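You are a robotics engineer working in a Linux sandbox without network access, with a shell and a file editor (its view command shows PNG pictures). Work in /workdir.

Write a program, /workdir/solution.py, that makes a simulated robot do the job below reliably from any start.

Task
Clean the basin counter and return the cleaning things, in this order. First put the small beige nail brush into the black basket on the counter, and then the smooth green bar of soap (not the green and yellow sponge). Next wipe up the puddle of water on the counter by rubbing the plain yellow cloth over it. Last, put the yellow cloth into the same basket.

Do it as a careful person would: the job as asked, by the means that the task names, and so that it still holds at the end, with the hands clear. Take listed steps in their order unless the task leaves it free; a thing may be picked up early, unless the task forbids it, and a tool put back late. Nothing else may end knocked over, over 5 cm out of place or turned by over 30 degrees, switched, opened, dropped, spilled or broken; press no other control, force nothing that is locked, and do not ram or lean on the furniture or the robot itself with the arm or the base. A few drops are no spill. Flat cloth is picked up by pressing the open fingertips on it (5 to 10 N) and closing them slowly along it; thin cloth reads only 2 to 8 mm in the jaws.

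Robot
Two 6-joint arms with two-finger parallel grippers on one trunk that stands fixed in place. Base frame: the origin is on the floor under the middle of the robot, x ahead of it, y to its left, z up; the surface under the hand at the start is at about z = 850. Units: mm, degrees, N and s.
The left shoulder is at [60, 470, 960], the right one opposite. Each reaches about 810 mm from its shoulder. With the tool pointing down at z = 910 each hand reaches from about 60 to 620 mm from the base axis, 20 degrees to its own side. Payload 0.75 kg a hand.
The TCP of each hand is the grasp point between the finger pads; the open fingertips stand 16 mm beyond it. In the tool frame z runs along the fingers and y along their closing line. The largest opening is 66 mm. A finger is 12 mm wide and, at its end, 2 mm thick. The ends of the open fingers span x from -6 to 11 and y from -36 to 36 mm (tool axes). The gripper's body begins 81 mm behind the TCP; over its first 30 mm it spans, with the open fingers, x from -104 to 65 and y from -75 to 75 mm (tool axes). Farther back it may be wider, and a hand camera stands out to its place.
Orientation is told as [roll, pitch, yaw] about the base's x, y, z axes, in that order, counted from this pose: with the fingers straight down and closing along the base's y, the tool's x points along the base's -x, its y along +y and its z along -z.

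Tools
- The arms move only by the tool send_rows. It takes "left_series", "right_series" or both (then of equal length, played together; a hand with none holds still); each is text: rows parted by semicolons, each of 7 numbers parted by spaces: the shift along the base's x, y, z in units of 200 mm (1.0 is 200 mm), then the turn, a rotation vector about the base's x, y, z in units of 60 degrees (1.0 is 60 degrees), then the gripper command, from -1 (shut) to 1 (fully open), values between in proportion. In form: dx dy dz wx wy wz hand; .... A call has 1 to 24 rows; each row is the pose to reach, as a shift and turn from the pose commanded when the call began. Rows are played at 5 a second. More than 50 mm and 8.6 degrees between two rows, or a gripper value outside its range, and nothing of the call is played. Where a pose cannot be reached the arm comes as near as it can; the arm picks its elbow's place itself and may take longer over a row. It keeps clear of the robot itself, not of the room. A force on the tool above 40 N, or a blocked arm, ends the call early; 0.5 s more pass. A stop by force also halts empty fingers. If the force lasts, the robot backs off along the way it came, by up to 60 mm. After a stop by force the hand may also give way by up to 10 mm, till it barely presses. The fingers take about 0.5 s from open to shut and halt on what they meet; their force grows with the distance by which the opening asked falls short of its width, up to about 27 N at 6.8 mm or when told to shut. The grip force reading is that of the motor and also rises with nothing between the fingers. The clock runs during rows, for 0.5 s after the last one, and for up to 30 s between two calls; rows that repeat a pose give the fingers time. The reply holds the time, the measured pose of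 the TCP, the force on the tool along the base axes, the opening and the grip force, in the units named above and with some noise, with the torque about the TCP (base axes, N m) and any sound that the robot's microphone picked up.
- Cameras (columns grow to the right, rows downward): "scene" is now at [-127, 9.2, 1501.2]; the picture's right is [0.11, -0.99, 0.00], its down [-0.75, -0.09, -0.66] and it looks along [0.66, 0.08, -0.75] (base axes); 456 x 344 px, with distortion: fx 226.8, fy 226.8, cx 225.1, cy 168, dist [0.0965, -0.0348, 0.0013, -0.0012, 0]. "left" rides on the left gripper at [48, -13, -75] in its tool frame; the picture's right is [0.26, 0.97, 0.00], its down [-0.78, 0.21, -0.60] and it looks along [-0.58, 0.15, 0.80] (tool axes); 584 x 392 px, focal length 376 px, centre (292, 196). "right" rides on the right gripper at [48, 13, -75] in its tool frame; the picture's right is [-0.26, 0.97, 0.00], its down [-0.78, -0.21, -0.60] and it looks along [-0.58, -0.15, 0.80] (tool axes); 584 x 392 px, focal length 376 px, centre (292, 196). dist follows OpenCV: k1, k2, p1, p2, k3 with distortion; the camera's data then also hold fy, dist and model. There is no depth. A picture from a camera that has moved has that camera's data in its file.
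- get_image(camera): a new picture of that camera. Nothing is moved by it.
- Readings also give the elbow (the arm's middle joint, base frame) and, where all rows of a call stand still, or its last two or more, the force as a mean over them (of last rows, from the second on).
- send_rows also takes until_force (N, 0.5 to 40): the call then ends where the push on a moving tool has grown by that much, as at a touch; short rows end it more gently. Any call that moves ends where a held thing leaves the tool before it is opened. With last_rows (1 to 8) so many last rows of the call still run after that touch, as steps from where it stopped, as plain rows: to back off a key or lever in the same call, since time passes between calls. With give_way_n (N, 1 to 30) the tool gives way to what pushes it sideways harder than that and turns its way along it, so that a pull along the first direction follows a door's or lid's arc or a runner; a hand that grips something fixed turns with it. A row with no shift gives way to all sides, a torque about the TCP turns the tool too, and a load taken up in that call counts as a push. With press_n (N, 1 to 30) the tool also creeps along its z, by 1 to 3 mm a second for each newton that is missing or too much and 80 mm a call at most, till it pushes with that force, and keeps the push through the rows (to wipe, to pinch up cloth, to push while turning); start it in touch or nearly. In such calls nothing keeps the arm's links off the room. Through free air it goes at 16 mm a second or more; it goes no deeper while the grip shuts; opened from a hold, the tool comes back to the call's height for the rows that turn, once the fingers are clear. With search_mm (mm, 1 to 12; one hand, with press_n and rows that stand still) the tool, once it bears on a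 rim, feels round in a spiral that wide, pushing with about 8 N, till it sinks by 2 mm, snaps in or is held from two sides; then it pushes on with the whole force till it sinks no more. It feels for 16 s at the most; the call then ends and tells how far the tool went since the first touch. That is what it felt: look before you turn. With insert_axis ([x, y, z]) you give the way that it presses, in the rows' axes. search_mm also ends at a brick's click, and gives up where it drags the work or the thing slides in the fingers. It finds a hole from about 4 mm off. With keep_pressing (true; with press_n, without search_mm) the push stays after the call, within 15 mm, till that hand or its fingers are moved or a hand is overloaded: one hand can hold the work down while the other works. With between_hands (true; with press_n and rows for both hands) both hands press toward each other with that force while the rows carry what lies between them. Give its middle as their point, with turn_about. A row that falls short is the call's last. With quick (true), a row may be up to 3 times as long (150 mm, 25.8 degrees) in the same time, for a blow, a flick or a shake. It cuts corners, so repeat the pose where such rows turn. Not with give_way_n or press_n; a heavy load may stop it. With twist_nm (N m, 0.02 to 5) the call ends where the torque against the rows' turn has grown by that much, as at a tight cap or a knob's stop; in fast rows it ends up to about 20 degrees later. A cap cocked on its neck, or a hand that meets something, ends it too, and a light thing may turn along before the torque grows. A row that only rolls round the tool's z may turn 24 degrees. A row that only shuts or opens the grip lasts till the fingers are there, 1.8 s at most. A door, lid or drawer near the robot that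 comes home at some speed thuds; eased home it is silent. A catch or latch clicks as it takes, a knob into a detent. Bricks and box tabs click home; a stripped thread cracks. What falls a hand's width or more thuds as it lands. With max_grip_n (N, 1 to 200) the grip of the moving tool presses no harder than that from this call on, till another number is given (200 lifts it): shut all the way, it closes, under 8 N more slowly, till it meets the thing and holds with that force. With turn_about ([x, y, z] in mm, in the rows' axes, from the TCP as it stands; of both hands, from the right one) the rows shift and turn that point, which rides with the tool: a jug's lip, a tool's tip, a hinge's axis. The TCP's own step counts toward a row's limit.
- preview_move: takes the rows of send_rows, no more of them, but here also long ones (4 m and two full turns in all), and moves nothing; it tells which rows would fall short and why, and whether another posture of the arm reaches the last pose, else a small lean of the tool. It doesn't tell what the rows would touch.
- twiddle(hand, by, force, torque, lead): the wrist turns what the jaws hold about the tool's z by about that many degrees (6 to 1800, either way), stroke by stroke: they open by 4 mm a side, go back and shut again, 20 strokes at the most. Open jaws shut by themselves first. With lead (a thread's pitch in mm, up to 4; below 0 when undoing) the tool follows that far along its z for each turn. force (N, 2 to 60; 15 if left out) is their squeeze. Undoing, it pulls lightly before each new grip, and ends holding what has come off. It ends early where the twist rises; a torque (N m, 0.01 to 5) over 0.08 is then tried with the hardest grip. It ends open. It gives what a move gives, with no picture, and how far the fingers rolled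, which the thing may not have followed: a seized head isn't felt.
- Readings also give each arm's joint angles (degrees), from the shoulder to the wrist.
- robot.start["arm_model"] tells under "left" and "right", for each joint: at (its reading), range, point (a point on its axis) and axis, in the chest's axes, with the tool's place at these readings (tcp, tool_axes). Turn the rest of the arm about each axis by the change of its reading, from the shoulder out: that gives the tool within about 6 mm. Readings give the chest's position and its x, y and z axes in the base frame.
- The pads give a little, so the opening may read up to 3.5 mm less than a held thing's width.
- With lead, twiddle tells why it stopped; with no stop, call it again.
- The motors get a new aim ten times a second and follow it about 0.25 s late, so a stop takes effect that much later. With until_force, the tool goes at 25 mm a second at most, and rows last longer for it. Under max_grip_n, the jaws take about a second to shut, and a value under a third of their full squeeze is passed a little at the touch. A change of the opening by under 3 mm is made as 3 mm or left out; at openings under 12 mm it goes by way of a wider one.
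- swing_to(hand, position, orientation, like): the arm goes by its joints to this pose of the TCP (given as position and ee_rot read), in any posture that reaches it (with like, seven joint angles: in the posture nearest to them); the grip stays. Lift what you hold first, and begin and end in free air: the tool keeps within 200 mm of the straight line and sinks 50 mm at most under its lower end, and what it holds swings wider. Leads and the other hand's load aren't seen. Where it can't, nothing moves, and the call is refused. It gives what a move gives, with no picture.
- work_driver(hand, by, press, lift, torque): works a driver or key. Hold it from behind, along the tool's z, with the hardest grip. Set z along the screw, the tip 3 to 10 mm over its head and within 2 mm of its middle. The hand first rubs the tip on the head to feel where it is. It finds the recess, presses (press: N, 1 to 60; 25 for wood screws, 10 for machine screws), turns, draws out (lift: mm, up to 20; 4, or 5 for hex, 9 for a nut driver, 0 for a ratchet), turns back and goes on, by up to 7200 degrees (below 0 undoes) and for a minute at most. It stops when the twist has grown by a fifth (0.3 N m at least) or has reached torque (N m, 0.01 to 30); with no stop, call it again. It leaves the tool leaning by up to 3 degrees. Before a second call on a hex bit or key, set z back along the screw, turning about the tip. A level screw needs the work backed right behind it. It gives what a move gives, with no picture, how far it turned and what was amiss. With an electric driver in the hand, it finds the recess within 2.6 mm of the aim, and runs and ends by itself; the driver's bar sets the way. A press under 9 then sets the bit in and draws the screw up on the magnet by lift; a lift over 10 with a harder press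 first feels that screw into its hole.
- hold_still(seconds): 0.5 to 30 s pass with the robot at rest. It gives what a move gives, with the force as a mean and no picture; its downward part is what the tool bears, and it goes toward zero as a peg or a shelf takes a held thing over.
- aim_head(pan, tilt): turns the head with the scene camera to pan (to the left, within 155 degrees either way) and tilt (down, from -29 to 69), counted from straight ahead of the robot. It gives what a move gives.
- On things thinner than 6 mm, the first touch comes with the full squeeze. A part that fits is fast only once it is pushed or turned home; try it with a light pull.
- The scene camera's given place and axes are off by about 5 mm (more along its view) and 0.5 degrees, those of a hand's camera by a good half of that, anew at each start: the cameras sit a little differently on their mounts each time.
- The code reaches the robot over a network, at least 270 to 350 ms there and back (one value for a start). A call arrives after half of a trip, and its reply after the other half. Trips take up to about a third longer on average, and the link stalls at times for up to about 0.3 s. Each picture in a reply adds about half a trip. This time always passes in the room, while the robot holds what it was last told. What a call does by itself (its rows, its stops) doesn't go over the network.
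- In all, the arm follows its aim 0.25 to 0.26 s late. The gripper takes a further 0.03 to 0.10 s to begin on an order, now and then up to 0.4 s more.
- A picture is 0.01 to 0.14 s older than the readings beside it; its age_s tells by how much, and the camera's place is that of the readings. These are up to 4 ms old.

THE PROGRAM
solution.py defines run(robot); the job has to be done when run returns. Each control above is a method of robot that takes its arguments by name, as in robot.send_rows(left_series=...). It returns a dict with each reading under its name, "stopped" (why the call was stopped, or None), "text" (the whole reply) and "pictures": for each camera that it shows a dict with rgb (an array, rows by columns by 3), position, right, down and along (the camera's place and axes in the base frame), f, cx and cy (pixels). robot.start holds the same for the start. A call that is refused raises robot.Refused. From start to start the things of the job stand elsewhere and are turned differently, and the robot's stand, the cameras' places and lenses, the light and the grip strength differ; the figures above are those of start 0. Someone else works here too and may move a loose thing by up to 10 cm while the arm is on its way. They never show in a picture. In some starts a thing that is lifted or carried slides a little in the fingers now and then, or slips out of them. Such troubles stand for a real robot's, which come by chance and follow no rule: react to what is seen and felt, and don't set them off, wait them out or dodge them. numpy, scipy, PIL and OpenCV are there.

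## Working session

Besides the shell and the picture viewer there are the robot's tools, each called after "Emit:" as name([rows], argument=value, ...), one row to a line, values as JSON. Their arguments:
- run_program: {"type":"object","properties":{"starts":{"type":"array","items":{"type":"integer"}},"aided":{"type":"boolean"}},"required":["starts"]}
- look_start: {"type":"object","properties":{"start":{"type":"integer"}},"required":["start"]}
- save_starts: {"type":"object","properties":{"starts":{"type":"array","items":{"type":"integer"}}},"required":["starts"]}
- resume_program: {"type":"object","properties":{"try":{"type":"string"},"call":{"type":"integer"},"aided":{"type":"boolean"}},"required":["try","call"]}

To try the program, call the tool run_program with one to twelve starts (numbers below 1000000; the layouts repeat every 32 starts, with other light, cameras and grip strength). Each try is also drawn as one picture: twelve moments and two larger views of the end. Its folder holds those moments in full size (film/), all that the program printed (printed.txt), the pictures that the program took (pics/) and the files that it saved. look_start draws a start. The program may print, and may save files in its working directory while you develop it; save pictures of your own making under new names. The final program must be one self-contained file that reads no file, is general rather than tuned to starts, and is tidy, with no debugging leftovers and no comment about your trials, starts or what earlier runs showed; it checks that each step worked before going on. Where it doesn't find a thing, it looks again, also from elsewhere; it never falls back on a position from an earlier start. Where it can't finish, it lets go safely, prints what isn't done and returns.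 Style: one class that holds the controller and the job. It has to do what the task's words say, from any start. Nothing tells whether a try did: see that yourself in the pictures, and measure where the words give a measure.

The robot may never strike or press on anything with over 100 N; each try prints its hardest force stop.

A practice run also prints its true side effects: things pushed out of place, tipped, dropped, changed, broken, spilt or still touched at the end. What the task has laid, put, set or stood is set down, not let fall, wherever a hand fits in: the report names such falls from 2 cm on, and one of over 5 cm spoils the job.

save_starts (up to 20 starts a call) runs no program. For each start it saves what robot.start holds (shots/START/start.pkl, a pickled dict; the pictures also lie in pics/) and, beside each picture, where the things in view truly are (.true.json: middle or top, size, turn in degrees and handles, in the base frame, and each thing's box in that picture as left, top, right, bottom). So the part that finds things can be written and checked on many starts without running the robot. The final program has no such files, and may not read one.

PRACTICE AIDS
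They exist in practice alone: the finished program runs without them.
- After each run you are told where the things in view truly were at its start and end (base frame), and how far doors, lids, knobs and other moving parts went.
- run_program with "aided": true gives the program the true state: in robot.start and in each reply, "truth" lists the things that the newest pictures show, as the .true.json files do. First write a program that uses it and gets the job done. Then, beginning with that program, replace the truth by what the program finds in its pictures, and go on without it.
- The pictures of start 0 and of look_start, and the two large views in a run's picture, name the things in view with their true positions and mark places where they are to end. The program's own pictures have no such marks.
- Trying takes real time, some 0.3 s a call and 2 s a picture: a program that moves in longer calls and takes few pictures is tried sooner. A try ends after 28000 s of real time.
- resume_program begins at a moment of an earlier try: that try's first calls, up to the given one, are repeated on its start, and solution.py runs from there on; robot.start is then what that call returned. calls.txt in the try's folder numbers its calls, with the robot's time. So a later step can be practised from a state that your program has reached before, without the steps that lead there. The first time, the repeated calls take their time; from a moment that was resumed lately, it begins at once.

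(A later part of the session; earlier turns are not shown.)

```bash
cd /workdir; ls; wc -l src/*.py; cat src/10_head.py src/20_const.py src/30_init.py src/40_kin.py src/50_move.py
```

```text
dev
old
pics
runs
shots
solution.py
src
start0
   18 src/10_head.py
   60 src/20_const.py
   20 src/30_init.py
   79 src/40_kin.py
  106 src/50_move.py
  103 src/60_view.py
   78 src/70_calib.py
  216 src/80_find.py
  138 src/85_plan.py
  232 src/88_act.py
   71 src/89_wipe.py
   49 src/90_job.py
 1170 total
"""Clean the basin counter: brush and soap into the basket, wipe up the puddle, cloth into the basket.

The left arm does the work. Its readings are some degrees off, so it first calibrates itself on the
grain of the counter. The head camera finds things roughly, the left hand's camera measures them from
close by, and the right hand's camera checks the wiping. Units: mm, degrees, N.
"""
from itertools import chain, combinations, product
from types import SimpleNamespace

import cv2
import numpy as np
from scipy.optimize import least_squares
from scipy.spatial.transform import Rotation


class CounterCleaner:
    """The controller of both arms, the vision and the job."""

    # The counter, and the part of it that is mapped from above at 1 mm a pixel: (x, y) of the map's
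    # first pixel, and its (columns, rows). Rows run against x and columns against y.
    TOP = 850.0
    MAP_CORNER = (800.0, 650.0)
    MAP_SIZE = (800, 650)
    WORKSPACE = np.array([(150.0, -100.0), (770.0, 900.0)])

    # The things: their shapes as sections (half length, half width, corner radius, height), the rolls
    # about their length in which they may lie, how large they look in mm², and how wide they are in the jaws.
    SHAPES = {"brush": [(46.3, 17.1, 11.5, 34), (47.8, 18.6, 13, 31.7), (47.8, 18.6, 13, 17.8), (42, 14, 9, 0)],
              "soap": [(36, 20, 14, 0), (42.3, 26.3, 20.6, 6), (43.6, 27.6, 22, 15), (42.3, 26.3, 20.6, 24),
                       (36, 20, 14, 30)],
              "basket": [(135, 101, 45, 0), (164, 127, 63, 133), (162, 125, 61, 141)]}
    ROLLS = {"brush": (0, 90, 180, 270), "soap": (0, 90)}
    AREAS = {"brush": 3300.0, "soap": 3600.0, "cloth": 15000.0}
    WIDTHS = {"brush": (10.0, 45.0), "soap": (22.0, 63.0), "cloth": (1.0, 22.0)}
    # How far the hand may be rolled and still hold them; roll lifts one fingertip.
    MOST_ROLL = {"brush": 40, "soap": 16}
    CLOTH_HANG = 110.0
    BASKET_FLOOR = 4.0
    BASKET_WALL = [(135, 101, 45, 15), (142, 107, 50, 45), (148, 113, 54, 80), (154, 118, 58, 110),
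                   (151, 116, 52, 130), (165, 131, 64, 130), (151, 116, 52, 144), (165, 131, 64, 144)]

    # The arm and its hand.
    JOINTS = [0, 1, 3, 4, 5, 6]
    DOWN = np.diag([-1.0, 1.0, -1.0])
    WRIST_TO_TCP = 200.0
    WRIST_REACH = 597.0
    OPENING = 66.0
    # Boxes (low corner, high corner) in the tool frame: each open fingertip, both open fingers in
    # four steps, and the body (the rail, the camera, and the block across from it).
    PADS = [((-7, -38, -10), (12, -30, 16)), ((-7, 30, -10), (12, 38, 16))]
    FINGERS = [((-7, -38, 4), (12, 38, 16)), ((-10, -45, -12), (13, 45, 4)), ((-17, -57, -38), (19, 57, -12)),
               ((-25, -72, -66), (25, 72, -38))]
    BODY = [((-33, -76, -450), (33, 76, -66)), ((33, -28, -450), (68, 10, -64)), ((-106, -29, -450), (-33, 29, -81))]
    FINGERTIPS = list(product((-6, 11), (-36, 36), [16]))
    CAMERA_AT = {"left": np.array([48.0, -13.0, -75.0]), "right": np.array([48.0, 13.0, -75.0])}
    SIGHT = {"left": np.array([-0.48, 0.13, 0.87]), "right": np.array([-0.48, -0.13, 0.87])}
    # The open fingers in the left hand's picture, each outline beginning at the fingertip's corner,
    # and these two corners in the tool frame.
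    FINGER_OUTLINES = (np.array([(170, 86), (168, 121), (22, 400), (-40, 440), (-40, 101)]),
                       np.array([(415, 146), (400, 176), (448, 400), (624, 440), (624, 254)]))
    FINGER_CORNERS = np.array([(7.5, -33.3, 16.0), (7.5, 33.3, 16.0)])

    # What is expected of the calibration's unknowns: six joint offsets, six joint sags (per N m),
    # the hand camera's shift and turn on its mount, and the height of the arm's base.
    DOUBT = np.array([1.0, 0.7, 0.7, 4, 3, 3] + [0.01, 0.1, 0.15, 0.2, 0.2, 0.01] + [0.7] * 3 + [0.3] * 3 + [1.5])


    # The height of the TCP for moving about, and places from which the arm leaves the head camera a clear view.
    CARRY = 1050.0
    LOOKOUTS = [(300.0, 130.0, 1120.0), (330.0, 450.0, 1190.0), (300.0, 750.0, 1150.0)]
    # The survey's pictures: the point looked at, the distance, and the hand's heading, pitch and roll.
    SURVEY = [(440, 380, 400, 0, 0, 0), (430, 340, 350, 0, 0, 0), (420, 250, 340, -15, -8, 0),
              (400, 140, 340, -35, -8, 0), (400, 100, 330, -10, 0, -12), (480, 200, 330, -30, 10, 0),
              (600, 280, 340, -20, 8, 0), (580, 380, 340, 25, 0, -10), (400, 420, 340, 35, -12, 0),
              (340, 400, 350, -25, -12, 10)]
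    SEARCH = [(400, 350), (580, 350), (560, 170), (380, 150), (400, 0), (300, 480), (450, 560), (400, 740)]
    WIPE_FORCE = 5.0
    TRIES = 5
    def __init__(self, robot):
        self.robot = robot
        self.state = robot.start
        self.jaws = {"left": 1.0, "right": 1.0}
        chest = np.array(robot.start["chest position"])
        self.arms = {}
        for hand, model in robot.start["arm_model"].items():
            axes = np.array(model["axis"])[self.JOINTS]
            self.arms[hand] = SimpleNamespace(
                zero=np.array(model["at"])[self.JOINTS], limits=np.array(model["range"])[self.JOINTS],
                points=np.array(model["point"])[self.JOINTS] + chest,
                axes=axes / np.linalg.norm(axes, axis=1, keepdims=True), tcp=model["tcp"] + chest,
                tool=Rotation.from_matrix(np.transpose(model["tool_axes"])).as_matrix())
        self.shoulder = self.arms["left"].points[1]
        self.errors = np.zeros(len(self.DOUBT))
        self.finger_shifts = np.zeros((2, 2))
        self.counter_hue = {}
        self.basket = self.basket_picture = self.occupied = self.picked_at = None
        self.wet = self.watch = None

    # ------------------------------------------------------------------ geometry and kinematics

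    @staticmethod
    def turn(vector):
        """The matrix of a rotation vector."""
        return Rotation.from_rotvec(vector, degrees=True).as_matrix()

    @classmethod
    def attitude(cls, heading, pitch=0.0, roll=0.0):
        """Tool axes with the fingers down, facing `heading`, leaning forward by `pitch` and left by `roll`."""
        angles = np.stack(np.broadcast_arrays(roll, np.negative(pitch), heading), axis=-1)
        return Rotation.from_euler("xyz", angles, degrees=True).as_matrix() @ cls.DOWN

    def bearing(self, point):
        """The direction from the left shoulder to a point."""
        return np.degrees(np.arctan2(point[1] - self.shoulder[1], point[0] - self.shoulder[0]))

    def forward(self, joints, hand="left"):
        """TCP, tool axes, joint points and joint axes, for one posture or an array of them."""
        arm = self.arms[hand]
        change = np.asarray(joints) - arm.zero
        axes, shift = np.eye(3), np.zeros(3)
        points, pivots = [], []
        for i, (point, axis) in enumerate(zip(arm.points, arm.axes)):
            step = self.turn(change[..., i, None] * axis)
            shift = shift + (axes @ (point - step @ point)[..., None])[..., 0]
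            axes = axes @ step
            points.append(axes @ point + shift)
            pivots.append(axes @ axis)
        return axes @ arm.tcp + shift, axes @ arm.tool, np.stack(points, -2), np.stack(pivots, -2)

    def joint_errors(self, joints, errors):
        """How far the left arm's joints truly stand from their readings: an offset, and sag under its weight."""
        tcp, _, points, pivots = self.forward(joints)
        shoulder, elbow, wrist = (points[..., i, None, :] for i in (1, 2, 4))
        links = (((shoulder + elbow) / 2, 8.0, 1), ((elbow + wrist) / 2, 7.5, 2),
                 (0.55 * wrist + 0.45 * tcp[..., None, :], 9.0, 4))
        torques = sum((np.cross(middle - points, [0, 0, -weight]) * pivots).sum(-1) * (np.arange(6) <= last)
                      for middle, weight, last in links) / 1000
        return errors[:6] + errors[6:12] * torques

    def correction(self, joints, errors):
        """The rigid motion (matrix, shift) that takes the left hand from where it is read to where it is."""
        read_tcp, read_axes = self.forward(joints)[:2]
        tcp, axes = self.forward(joints + self.joint_errors(joints, errors))[:2]
        matrix = axes @ np.swapaxes(read_axes, -1, -2)
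        return matrix, tcp - (matrix @ read_tcp[..., None])[..., 0] + [0, 0, errors[18]]

    def joints(self, hand="left"):
        return np.array(self.state[hand + "_joint angles"])[self.JOINTS]

    def pose(self):
        """The left hand's true TCP and tool axes."""
        matrix, shift = self.correction(self.joints(), self.errors)
        axes = Rotation.from_euler("xyz", self.state["left_ee_rot"], degrees=True).as_matrix() @ self.DOWN
        return matrix @ self.state["left_position"] + shift, matrix @ axes

    def posture(self, tcp, axes, hand="left"):
        """The joint readings at which the hand truly has this pose, or None where it is out of reach."""
        arm = self.arms[hand]
        joints = arm.zero.copy()
        joints[5] += np.degrees(np.arctan2(-axes[0, 1], axes[1, 1])) * (1 if hand == "left" else -1)
        aim = tcp - [0, 0, self.errors[18]] if hand == "left" else tcp
        for _ in range(40):
            at, frame, points, pivots = self.forward(joints, hand)
            miss = np.r_[aim - at, 200 * Rotation.from_matrix(axes @ frame.T).as_rotvec()]
            if np.linalg.norm(miss) < 0.05:
                break
            slopes = np.r_[np.cross(pivots, at - points).T, 200 * pivots.T]
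            step = np.degrees(np.linalg.solve(slopes.T @ slopes + 25 * np.eye(6), slopes.T @ miss))
            joints += step * min(1, 20 / np.abs(step).max())
        else:
            return None
        if hand == "left":
            joints -= self.joint_errors(joints, self.errors)
        joints[5] = (joints[5] + 180) % 360 - 180
        inside = np.all((joints > arm.limits[:, 0] + 4) & (joints < arm.limits[:, 1] - 4))
        return joints if inside and joints[2] > 20 else None

    # ------------------------------------------------------------------ motion

    def play(self, rows, hand="left", **options):
        """Send rows of (shift, turn[, jaws]) and tell why the call was stopped, or None."""
        text = ";".join(" ".join(f"{value:.5f}" for value in
                                 (*np.divide(row[:3], 200), *np.divide(row[3:6], 60), *(row[6:] or [self.jaws[hand]])))
                        for row in map(list, rows))
        self.state = self.robot.send_rows(**{hand + "_series": text}, **options)
        return self.state["stopped"]

    def move(self, tcp, axes, hand="left", step=35.0, within=None, **options):
        """Go straight to a true pose, at `step` mm a row, and tell why that was stopped, or None.

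        The soft joints fall short of their aim; with `within`, the rest is made up till it is that small.
        """
        goal = self.posture(np.asarray(tcp, float), axes, hand)
        if goal is None:
            raise RuntimeError(f"the {hand} hand cannot reach {np.round(tcp)}")
        aim = self.forward(goal, hand)[0]
        for _ in range(1 if within is None else 4):
            joints, start = self.joints(hand), np.array(self.state[hand + "_position"])
            frames = self.forward(np.linspace(joints, goal, 9), hand)[1]
            angle = 8 * np.degrees(Rotation.from_matrix(frames[1:] @ frames[:-1].transpose(0, 2, 1)).magnitude().max())
            count = int(max(np.linalg.norm(aim - start) / step, angle / 6)) + 1
            shares = np.r_[0, 0.3, np.arange(1, count), count - 0.3, count, count] / count
            places = start + shares[:, None] * (aim - start)
            frames = self.forward(joints + shares[:, None] * (goal - joints), hand)[1]
            for first in range(0, len(shares) - 1, 24):
                part = slice(first + 1, first + 25)
                turns = Rotation.from_matrix(frames[part] @ frames[first].T).as_rotvec(degrees=True)
                stopped = self.play(np.c_[places[part] - places[first], turns], hand, **options)
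                if stopped:
                    return stopped
            if within is None or np.linalg.norm(aim - self.state[hand + "_position"]) < within:
                break
        return None

    def go(self, tcp, axes, **options):
        """Move through free air, where any stop is a mishap."""
        stopped = self.move(tcp, axes, **options)
        if stopped:
            raise RuntimeError(f"a move was stopped ({stopped})")

    def ease(self, tcp, axes):
        """Go on along the fingers to a pose in short steps, or till a touch; tell how far short of it the hand stays.

        Each step also makes up the error sideways. Friction in the joints can make the hand lag or
        make it read a force; only both together are a touch.
        """
        left, lag = (tcp - self.pose()[0]) @ axes[:, 2], 0.0
        while left > 1.5 + lag / 3:
            step = left if left < 15 else 11.0
            self.go(tcp - (left - step) * axes[:, 2], axes, step=6)
            left, before = (tcp - self.pose()[0]) @ axes[:, 2], left
            lag = max(lag + step - (before - left), 0.0)
            push = -axes[:, 2] @ self.state["left_wrist_force"]
            self.note("ease", ((self.pose()[0] - tcp) @ axes).round(1), "lag", round(lag, 1), "push", round(push, 1))
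            if lag > 28 or lag > 6 and push > 13:
                break
        return left

    def come_in(self, tcp, axes, hover):
        """Cross over at the height `hover`, and go down to a pose along the fingers; tell how far short it stays."""
        self.go(*self.within_reach(self.backed_off(tcp, axes, hover), axes))
        self.go(*self.within_reach(tcp - 25 * axes[:, 2], axes), step=20)
        return self.ease(tcp, axes)

    def back_out(self, height):
        """Draw the hand back along its fingers to this height, or as near to it as the arm reaches."""
        tcp, axes = self.pose()
        if tcp[2] < height - 25:
            self.go(*self.within_reach(self.backed_off(tcp, axes, height), axes), step=20, within=12.0)

    def rise(self, height):
        """Lift the hand straight up to this height, if it is well below."""
        tcp, axes = self.pose()
        if tcp[2] < height - 25:
            self.go(*self.within_reach(np.r_[tcp[:2], height], axes), step=25, within=12.0)

    def within_reach(self, tcp, axes):
        """This pose, leant outward and drawn toward the shoulder as far as the arm needs it."""
        outward = self.turn([0, 0, self.bearing(tcp)])[:, 0]
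        for share in np.linspace(0, 1, 11):
            pose = tcp - 60 * share * outward, self.turn(np.cross(outward, [0, 0, 30 * share])) @ axes
            if self.posture(*pose) is not None:
                return pose
        raise RuntimeError(f"the left hand cannot reach {np.round(tcp)}")

    def set_jaws(self, opening, rows=3):
        """Bring the left hand's jaws to this opening; 0 shuts them with full force."""
        if abs(opening - self.width()) < 2 and opening > 0:
            return
        before = 2 * self.width() / self.OPENING - 1
        self.jaws["left"] = float(np.clip(2 * opening / self.OPENING - 1, -1, 1))
        values = np.r_[np.linspace(before, self.jaws["left"], rows + 1)[1:], [self.jaws["left"]] * 2]
        self.play([[0] * 6 + [value] for value in np.clip(values, -1, 1)])

    def press_and_shut(self, force, rows):
        """Press the open fingertips on what lies under them, and shut the jaws within so many rows."""
        values = np.r_[np.full(6, self.jaws["left"]), np.linspace(self.jaws["left"], -1, rows), -np.ones(4)]
        self.jaws["left"] = -1.0
        self.play([[0] * 6 + [value] for value in values], press_n=force)

    def width(self):
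        return self.state["left_gripper_width"]
```

```bash
cd /workdir; cat src/60_view.py src/70_calib.py src/80_find.py
```

```text
    # ------------------------------------------------------------------ pictures

    def look(self, camera):
        """Take a picture, with its camera's true place and its colours relative to the counter's."""
        picture = self.robot.get_image(camera=camera)["pictures"][camera]
        rgb = picture["rgb"].astype(np.float32)
        lens = np.array([[picture["f"], 0, picture["cx"] - 0.5],
                         [0, picture.get("fy", picture["f"]), picture["cy"] - 0.5], [0, 0, 1]])
        if "dist" in picture:
            rgb = cv2.undistort(rgb, lens, np.asarray(picture["dist"], float))
        axes = Rotation.from_matrix(np.c_[picture["right"], picture["down"], picture["along"]]).as_matrix()
        view = SimpleNamespace(camera=camera, rgb=rgb, lens=lens, joints=self.joints(),
                               origin=np.array(picture["position"], float), axes=axes)
        view.as_read = view.origin, view.axes
        if camera == "left":
            view.origin, view.axes = self.camera_pose(view.joints, *view.as_read, self.errors)
        view.free = self.unhidden(view)
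        logs = np.log(cv2.GaussianBlur(rgb, (0, 0), 0.5 if camera == "scene" else 0.9) + 3)
        hue = logs[..., [0, 2]] - logs[..., [1]]
        if camera not in self.counter_hue:
            mapped = self.from_above(view, np.dstack([hue, logs[..., 1] * view.free]))
            self.counter_hue[camera] = self.commonest(mapped[mapped[..., 2] > 3.8][:, :2])
        view.red, view.blue = np.moveaxis(hue - self.counter_hue[camera], -1, 0)
        grey = view.free & (np.abs(view.red) < 0.06) & (np.abs(view.blue - 0.02) < 0.12) & (logs[..., 1] > 3.8)
        view.light = logs[..., 1] - (np.median(logs[..., 1][grey]) if grey.mean() > 0.02 else 4.7)
        view.counter = grey & (view.light > -0.6) & (view.light < 0.5)
        return view

    @staticmethod
    def commonest(samples):
        """The middle of the densest cluster of colour samples."""
        middle = np.median(samples, axis=0)
        for radius in (0.2, 0.1, 0.05):
            middle = np.median(samples[np.linalg.norm(samples - middle, axis=1) < radius], axis=0)
        return middle

    def camera_pose(self, joints, origin, axes, errors):
        """The left camera's true place and axes, from those that came with a picture (or several)."""
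        matrix, shift = self.correction(joints, errors)
        origin = origin + self.forward(joints)[1] @ errors[12:15]
        return (matrix @ origin[..., None])[..., 0] + shift, matrix @ axes @ self.turn(errors[15:18])

    def unhidden(self, view):
        """The pixels in which the robot does not see itself."""
        free = (view.rgb.sum(axis=2) > 0).astype(np.uint8) if view.camera == "scene" else \
            np.ones(view.rgb.shape[:2], np.uint8)
        if view.camera == "scene":
            free = cv2.morphologyEx(free, cv2.MORPH_CLOSE, np.ones((5, 5)))
            tcp, axes, points, _ = self.forward(view.joints)
            shoulder, elbow, wrist = points[[1, 2, 4]]
            parts = [(shoulder - [0, 0, 70], shoulder, 70), (shoulder, elbow, 32), (elbow, wrist, 42),
                     (wrist, tcp - 70 * axes[:, 2], 48), (tcp - 70 * axes[:, 2], tcp, 45),
                     (tcp + axes @ [0, -65, -95], tcp + axes @ [0, 65, -95], 36),
                     (tcp + axes @ [-85, 0, -115], tcp + axes @ [55, 0, -85], 36)]
            for start, end, radius in parts:
                for point in np.linspace(start, end, 12):
                    depth = (point - view.origin) @ view.axes[:, 2]
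                    if depth > 200:
                        centre = tuple(self.pixels(view, point).round().astype(int).tolist())
                        cv2.circle(free, centre, int(radius * view.lens[0, 0] / depth) + 1, 0, -1)
        else:
            for outline, shift in zip(self.FINGER_OUTLINES, self.finger_shifts):
                if view.camera == "left":
                    corners = outline + shift * np.array([[1], [1], [2], [2], [1.5]])
                else:
                    corners = outline * [-1, 1] + [free.shape[1], 0]
                corners = corners.round().astype(np.int32)
                cv2.fillPoly(free, [corners], 0)
                cv2.polylines(free, [corners], True, 0, 12 if view.camera == "left" and self.finger_shifts.any() else 60)
        return free > 0

    @staticmethod
    def pixels(view, points):
        """Where points show in a picture."""
        seen = (points - view.origin) @ view.axes @ view.lens.T
        return seen[..., :2] / np.maximum(seen[..., 2:], 1.0)

    @staticmethod
    def on_plane(view, pixels, height):
        """The points at this height that pixels show."""
        pixels = np.asarray(pixels, float)
        flat = np.concatenate([(pixels - view.lens[:2, 2]) / np.diag(view.lens)[:2], np.ones_like(pixels[..., :1])], -1)
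        rays = (view.axes @ flat[..., None])[..., 0]
        return view.origin + rays * (height - view.origin[..., 2:]) / np.minimum(rays[..., 2:], -0.01)

    def map_points(self, cells):
        """The points of the counter for (column, row) cells of its map."""
        cells = np.asarray(cells, float)
        return np.concatenate([self.MAP_CORNER - cells[..., ::-1], np.full_like(cells[..., :1], self.TOP)], -1)

    def from_above(self, view, image):
        """An image of this view laid on the map of the counter; 0 where the view shows nothing."""
        to_base = np.array([[0, -1, self.MAP_CORNER[0]], [-1, 0, self.MAP_CORNER[1]], [0, 0, self.TOP]])
        to_picture = view.lens @ view.axes.T @ (to_base - np.outer(view.origin, [0, 0, 1]))
        return cv2.warpPerspective(image.astype(np.float32), to_picture, self.MAP_SIZE,
                                   flags=cv2.INTER_LINEAR | cv2.WARP_INVERSE_MAP)

    @staticmethod
    def smooth(image, mask, sigma):
        """A blur that takes in only the masked pixels."""
        mask = mask.astype(np.float32)
        return cv2.GaussianBlur(image * mask, (0, 0), sigma) / (cv2.GaussianBlur(mask, (0, 0), sigma) + 1e-6)

    # ------------------------------------------------------------------ self-calibration

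    def locate_fingers(self, views):
        """Find the fingertips in the left hand's pictures, and from them how its camera sits on the mount."""
        brightest = np.max([view.light for view in views], axis=0)
        dark = np.clip((0.85 - np.exp(brightest)) / 0.4, 0, 1).astype(np.float32)
        for i, outline in enumerate(self.FINGER_OUTLINES):
            column, row = outline[0]
            template = cv2.fillPoly(np.zeros((81, 81), np.uint8), [(outline - outline[0] + 40).astype(np.int32)], 1)
            window = dark[row - 80:row + 81, column - 80:column + 81]
            scores = cv2.matchTemplate(window, template.astype(np.float32), cv2.TM_CCOEFF_NORMED)
            self.finger_shifts[i] = np.subtract(cv2.minMaxLoc(scores)[3], 40)
        found = np.array([outline[0] for outline in self.FINGER_OUTLINES]) + self.finger_shifts
        axes = self.forward(views[0].joints)[1].T @ views[0].as_read[1]

        def misfit(shift):
            camera = SimpleNamespace(origin=self.CAMERA_AT["left"] + shift, axes=axes, lens=views[0].lens)
            return np.r_[(self.pixels(camera, self.FINGER_CORNERS) - found).ravel(), shift / 3]
        return least_squares(misfit, np.zeros(3)).x

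    def grain(self, view):
        """The counter's fine pattern on the map, and where the view shows it."""
        mask = self.from_above(view, cv2.erode(view.counter.astype(np.uint8), np.ones((7, 7)))) > 0.99
        image = self.from_above(view, np.log(view.rgb.sum(axis=2) + 20))
        return np.clip(self.smooth(image, mask, 1.4) - self.smooth(image, mask, 6), -0.03, 0.03) * mask, mask

    def match_grain(self, views, search):
        """Spots of the counter that two views both show, as rows of (view, view, pixel, pixel)."""
        half = 20
        maps = [self.grain(view) for view in views]
        cover = [cv2.blur(mask.astype(np.float32), (2 * half + 1,) * 2) for _, mask in maps]
        rim = half + search
        cells = np.array(list(product(range(rim, self.MAP_SIZE[0] - rim, 28), range(rim, self.MAP_SIZE[1] - rim, 28))))
        ties = []
        for a, b in combinations(range(len(views)), 2):
            shared = (cover[a][cells[:, 1], cells[:, 0]] > 0.97) & (cover[b][cells[:, 1], cells[:, 0]] > 0.9)
            found = []
            for u, v in cells[shared]:
                scores = cv2.matchTemplate(maps[b][0][v - rim:v + rim + 1, u - rim:u + rim + 1],
                                           maps[a][0][v - half:v + half + 1, u - half:u + half + 1], cv2.TM_CCOEFF_NORMED)
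                _, best, _, (du, dv) = cv2.minMaxLoc(scores)
                if best > 0.48 and 0 < min(du, dv) and max(du, dv) < 2 * search:
                    before, after = scores[[dv, dv - 1], [du - 1, du]], scores[[dv, dv + 1], [du + 1, du]]
                    peak = (du, dv) + 0.5 * (after - before) / (2 * best - before - after + 1e-6) - search
                    found.append(np.r_[a, b, self.pixels(views[a], self.map_points((u, v))),
                                       self.pixels(views[b], self.map_points((u, v) + peak))])
            if len(found) >= 3:
                ties += found
        return np.reshape(ties, (-1, 6))

    def calibrate(self, views):
        """Fit the arm's errors so that its pictures agree on the counter's grain; tell whether they now do."""
        expected = np.zeros(len(self.DOUBT))
        expected[12:15] = self.locate_fingers(views)
        joints = np.array([view.joints for view in views])
        origins, frames = (np.array(part) for part in zip(*(view.as_read for view in views)))
        for search in (30, 16, 8):
            ties = self.match_grain(views, search)
            if len(ties) < 15:
                return False
            a, b = ties[:, :2].astype(int).T

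            def gaps(errors):
                origin, axes = self.camera_pose(joints, origins, frames, errors)
                first, second = (self.on_plane(SimpleNamespace(origin=origin[i], axes=axes[i], lens=views[0].lens),
                                               pixels, self.TOP) for i, pixels in ((a, ties[:, 2:4]), (b, ties[:, 4:])))
                return (first - second)[:, :2].ravel()

            def misfit(errors):
                gap = gaps(errors) / 0.4
                gap = np.sign(gap) * np.sqrt(np.log1p(gap ** 2)) if search < 30 else gap / (1 + gap ** 2) ** 0.25
                return np.r_[gap * min(1, np.sqrt(150 / len(ties))), (errors - expected) / self.DOUBT]
            self.errors = least_squares(misfit, self.errors, x_scale=self.DOUBT, max_nfev=30).x
            for view in views:
                view.origin, view.axes = self.camera_pose(view.joints, *view.as_read, self.errors)
        self.note("calibration", len(ties), np.median(np.abs(gaps(self.errors))).round(2), self.errors.round(2).tolist(), expected[12:15].round(1), self.finger_shifts.tolist())
        return len(ties) > 80 and np.median(np.abs(gaps(self.errors))) < 0.7


    # ------------------------------------------------------------------ things in pictures

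    @staticmethod
    def rings(sections, count=48):
        """Points round a body that is given by rounded rectangles: (half length, half width, radius, height)."""
        angles = np.linspace(0, 2 * np.pi, count, endpoint=False)
        points = []
        for length, width, radius, height in sections:
            around = 1.45 * np.c_[length * np.cos(angles), width * np.sin(angles)]
            core = np.clip(around, (radius - length, radius - width), (length - radius, width - radius))
            outward = (around - core) / np.linalg.norm(around - core, axis=1, keepdims=True)
            points.append(np.c_[core + radius * outward, np.full(count, height)])
        return np.concatenate(points)

    def placed(self, points, place):
        """The points of a body that stands at `place`: x, y and z of its foot, and its yaw."""
        return points @ self.turn([0, 0, place[3]]).T + place[:3]

    def rolled(self, kind, roll):
        """The points of the brush or the soap at rest in this roll: all, and those of its colour (no bristles)."""
        upright = self.rings(self.SHAPES[kind], 32)
        body = upright @ self.turn([roll, 0, 0]).T
        body -= [0, (body[:, 1].min() + body[:, 1].max()) / 2, body[:, 2].min()]
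        return body, body[upright[:, 2] > 0] if kind == "brush" else body

    def in_basket(self, points, margin=0.0):
        """Whether points lie, seen from above, inside the basket's rim by this margin."""
        if self.basket is None:
            return False
        inside = (np.asarray(points)[..., :3] - self.basket[:3]) @ self.turn([0, 0, self.basket[3]])
        return np.all(np.abs(inside[..., :2]) < np.array(self.SHAPES["basket"][-1][:2]) - margin, axis=-1)

    @staticmethod
    def morph(mask, operation, size):
        disc = cv2.getStructuringElement(cv2.MORPH_ELLIPSE, (size, size))
        return cv2.morphologyEx(mask.astype(np.uint8), operation, disc) > 0

    def coloured(self, view, kind):
        """The pixels that have the colour of this kind of thing."""
        red, blue, light = view.red, view.blue, view.light
        far = view.camera == "scene"
        if kind == "basket":
            mask = self.morph(view.free & (light < -0.95), cv2.MORPH_CLOSE, 3 if far else 9)
            return self.morph(mask, cv2.MORPH_OPEN, 3 if far else 21)
        if kind == "brush":
            mask = (red > 0.14) & (red < 0.45) & (blue < -0.45 * red) & (blue > -1.3 * red) & (light > -0.9)
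        elif kind == "cloth":
            mask = (red > 0.06) & (red < 0.4) & (blue < -0.25) & (blue < -1.45 * red) & (light > -0.9)
        else:
            mask = (red < -0.1) & (blue < 0.05) & (light > -1.6)
        return self.morph(mask & view.free, cv2.MORPH_OPEN, 3 if far else 5)

    def patches(self, view, kind):
        """The patches of a thing's colour that are about its size, as (middle, mask, share of that size)."""
        def parts(mask):
            count, labels, boxes, middles = cv2.connectedComponentsWithStats(mask.astype(np.uint8))
            for label in range(1, count):
                middle = self.on_plane(view, middles[label], self.TOP + 22)
                ray = middle - view.origin
                size = boxes[label, 4] * (ray @ view.axes[:, 2]) ** 3 / np.linalg.norm(ray) / view.lens[0, 0] ** 2
                if size > 0.2 * self.AREAS[kind]:
                    yield middle, labels == label, size / self.AREAS[kind]
        far = view.camera == "scene"
        for middle, mask, share in parts(self.coloured(view, kind)):
            if kind == "soap" and share > 1.4:
                # The soap may touch the sponge, whose green is bluer.
                tint = self.smooth(view.blue - view.red, mask, 1.0 if far else 4.0)
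                warm, cool = (self.morph(mask & side, cv2.MORPH_OPEN, 3 if far else 15)
                              for side in (tint < tint[mask].mean(), tint >= tint[mask].mean()))
                if warm.any() and cool.any() and np.median(tint[cool]) - np.median(tint[warm]) > 0.055:
                    yield from parts(self.morph(mask & ~self.morph(cool, cv2.MORPH_DILATE, 1 if far else 5),
                                                cv2.MORPH_OPEN, 3 if far else 15))
                    continue
            yield middle, mask, share

    def sightings(self, view, kind):
        """The patches on the counter or in the basket that may be this thing, as (middle, mask), likeliest first."""
        far = view.camera == "scene"
        found = []
        for middle, mask, share in self.patches(view, kind):
            if share > 2.2 or not np.all((middle[:2] > self.WORKSPACE[0]) & (middle[:2] < self.WORKSPACE[1])):
                continue
            around = self.morph(mask, cv2.MORPH_DILATE, 11 if far else 51) & ~mask & view.free
            ground = view.counter | self.coloured(view, "cloth") | self.coloured(view, "soap")
            supported = ground[around].sum() > 0.3 * around.sum() or self.in_basket(middle)
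            light = np.percentile(view.light[mask], 90)
            sponge = kind == "soap" and np.median((view.blue - view.red)[mask]) > (0.085 if far else 0.105)
            if supported and light > -0.45 and not sponge:
                found.append((abs(np.log(share)) - light, middle, mask))
        return [sighting[1:] for sighting in sorted(found, key=lambda sighting: sighting[0])]

    def outline(self, view, region):
        """The pixels on a region's edge, save where it meets the picture's border or the robot."""
        contours = cv2.findContours(region.astype(np.uint8), cv2.RETR_EXTERNAL, cv2.CHAIN_APPROX_NONE)[0]
        edge = np.concatenate([np.zeros((0, 1, 2), int), *contours])[:, 0]
        unclear = cv2.dilate((~view.free).astype(np.uint8), np.ones((9, 9)),
                             borderType=cv2.BORDER_CONSTANT, borderValue=1)
        return edge[unclear[edge[:, 1], edge[:, 0]] == 0].astype(float)

    @staticmethod
    def same_place(first, second, tolerance):
        """Whether two places of a thing agree within so many mm, and as many degrees."""
        return (second is not None and np.linalg.norm(first[:2] - second[:2]) < tolerance
                and abs((first[3] - second[3] + 90) % 180 - 90) < tolerance)

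    def silhouette(self, view, body, place):
        """The corners of a convex body's picture."""
        corners = self.pixels(view, self.placed(body, place))
        return corners[cv2.convexHull(corners.astype(np.float32), returnPoints=False)[:, 0]]

    def edge_gaps(self, view, edge, body, place):
        """How far each edge pixel lies outside a convex body's picture, in mm at the body."""
        hull = self.silhouette(view, body, place)
        sides = np.roll(hull, -1, axis=0) - hull
        normals = sides[:, ::-1] * [1, -1] / (np.linalg.norm(sides, axis=1, keepdims=True) + 1e-9)
        gaps = (edge @ normals.T - (hull * normals).sum(axis=1)).max(axis=1) + 0.5
        return gaps * ((place[:3] - view.origin) @ view.axes[:, 2]) / view.lens[0, 0]

    def fit_outline(self, view, edge, body, start, tolerance, raised=False):
        """The place near `start` where a body best explains an outline, and the share that it explains.

        Unless the body may be `raised`, its foot stays at the height given.
        """
        edge = edge[::len(edge) // 150 + 1]
        free = np.eye(4)[[0, 1, 2, 3] if raised else [0, 1, 3]]
        change = np.zeros(len(free))
        for scale in (4 * tolerance, tolerance):
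            fit = least_squares(lambda step: self.edge_gaps(view, edge, body, start + step @ free), change,
                                loss="cauchy", f_scale=scale, max_nfev=25)
            change = fit.x
        return start + change @ free, np.mean(np.abs(fit.fun) < 2 * tolerance)

    def measure(self, view, kind):
        """The place and the roll of the brush or the soap in a picture of the left hand, or None."""
        for middle, mask in self.sightings(view, kind):
            edge = self.outline(view, mask)
            if len(edge) < 80:
                continue
            foot = self.TOP + self.BASKET_FLOOR * self.in_basket(middle)
            best, merit = None, 0.3
            for raised, roll, yaw in product((False, True), self.ROLLS[kind], (0, 45, 90, 135)):
                place, explained = self.fit_outline(view, edge, self.rolled(kind, roll)[1],
                                                    np.r_[middle[:2], foot, yaw], 1.0, raised)
                likely = explained - 0.15 * raised - 0.08 * (roll != 0)
                if likely > merit and np.linalg.norm(place[:2] - middle[:2]) < 45 and -2 < place[2] - foot < 45:
                    best, merit = SimpleNamespace(kind=kind, place=place, roll=roll), likely
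                if merit > 0.9:
                    break
            self.note("measure", kind, best and (best.place.round(1), best.roll), round(merit, 2), len(edge))
            if best:
                return best
        return None

    def measure_again(self, view, thing):
        """The place of a thing that was measured before, in a new picture, or None where it is not near there."""
        for _, mask in self.sightings(view, thing.kind):
            edge = self.outline(view, mask)
            if len(edge) > 80:
                place, explained = self.fit_outline(view, edge, self.rolled(thing.kind, thing.roll)[1], thing.place, 1.0)
                self.note("measure again", place.round(1), round(explained, 2), len(edge))
                if explained > 0.3:
                    return place
        return None

    def guess_basket(self, view):
        """For each of four yaws, the place where the basket's shape covers the most black of a view; the best first."""
        votes = (2.0 * self.coloured(view, "basket") - 1) * view.free
        body = self.rings(self.SHAPES["basket"], 24)

        def blackness(place):
            hull = self.silhouette(view, body, place).round().astype(np.int32)
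            covered = cv2.fillConvexPoly(np.zeros(votes.shape, np.uint8), hull, 1)
            return cv2.mean(votes, covered)[0] * cv2.countNonZero(covered)
        (near, right), (far, left) = self.WORKSPACE
        spots = list(product(np.arange(near + 80, far - 80, 25), np.arange(right + 80, left - 40, 25)))
        guesses = [max((np.array([x, y, self.TOP, yaw]) for x, y in spots), key=blackness) for yaw in (0, 45, 90, 135)]
        return sorted(guesses, key=blackness, reverse=True)

    def measure_basket(self, view):
        """The basket's place from its outline in a picture of the left hand, or None."""
        body = self.rings(self.SHAPES["basket"])
        edge = self.outline(view, self.coloured(view, "basket"))
        fits = [(0.0, 0.0, None)]
        for place in self.guess_basket(view):
            for reach in (60, 35, 20):
                near = edge[np.abs(self.edge_gaps(view, edge, body, place)) < reach]
                if len(near) < 200:
                    break
                place, explained = self.fit_outline(view, near, body, place, reach / 8)
            else:
                fits.append((explained * len(near), explained, place))
        self.note("basket", [(int(a), round(b, 2), c.round(1).tolist()) for a, b, c in fits[1:]])
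        _, explained, place = max(fits, key=lambda fit: fit[0])
        return place if explained > 0.6 else None

    def water(self, view):
        """The map's cells that a view shows wet (bluer and darker than around), and those that it shows at all."""
        shown = self.from_above(view, self.morph(view.counter, cv2.MORPH_ERODE, 3 if view.camera == "scene" else 7)) > 0.99
        tint = self.from_above(view, view.blue - view.red - 0.18 * view.light)
        tint = self.smooth(tint, shown, 4.0 if view.camera == "scene" else 2.0)
        wet = np.zeros_like(shown)
        for level in (0.015, 0.025, 0.035):
            wet = shown & (tint - self.smooth(tint, shown & ~wet, 45) > level)
        return self.morph(wet, cv2.MORPH_OPEN, 5), shown

    def puddle(self, view):
        """The counter's points under the largest puddle in a view, or None."""
        wet, shown = self.water(view)
        count, labels = cv2.connectedComponents(self.morph(wet, cv2.MORPH_CLOSE, 9).astype(np.uint8))
        for label in np.argsort(-np.bincount(labels.ravel(), minlength=count)[1:]) + 1:
            patch = labels == label
            around = self.morph(patch, cv2.MORPH_DILATE, 31) & ~patch
            if patch.sum() > 1500 and shown[around].mean() > 0.55:
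                return self.map_points(np.argwhere(patch)[:, ::-1])
        return None
```

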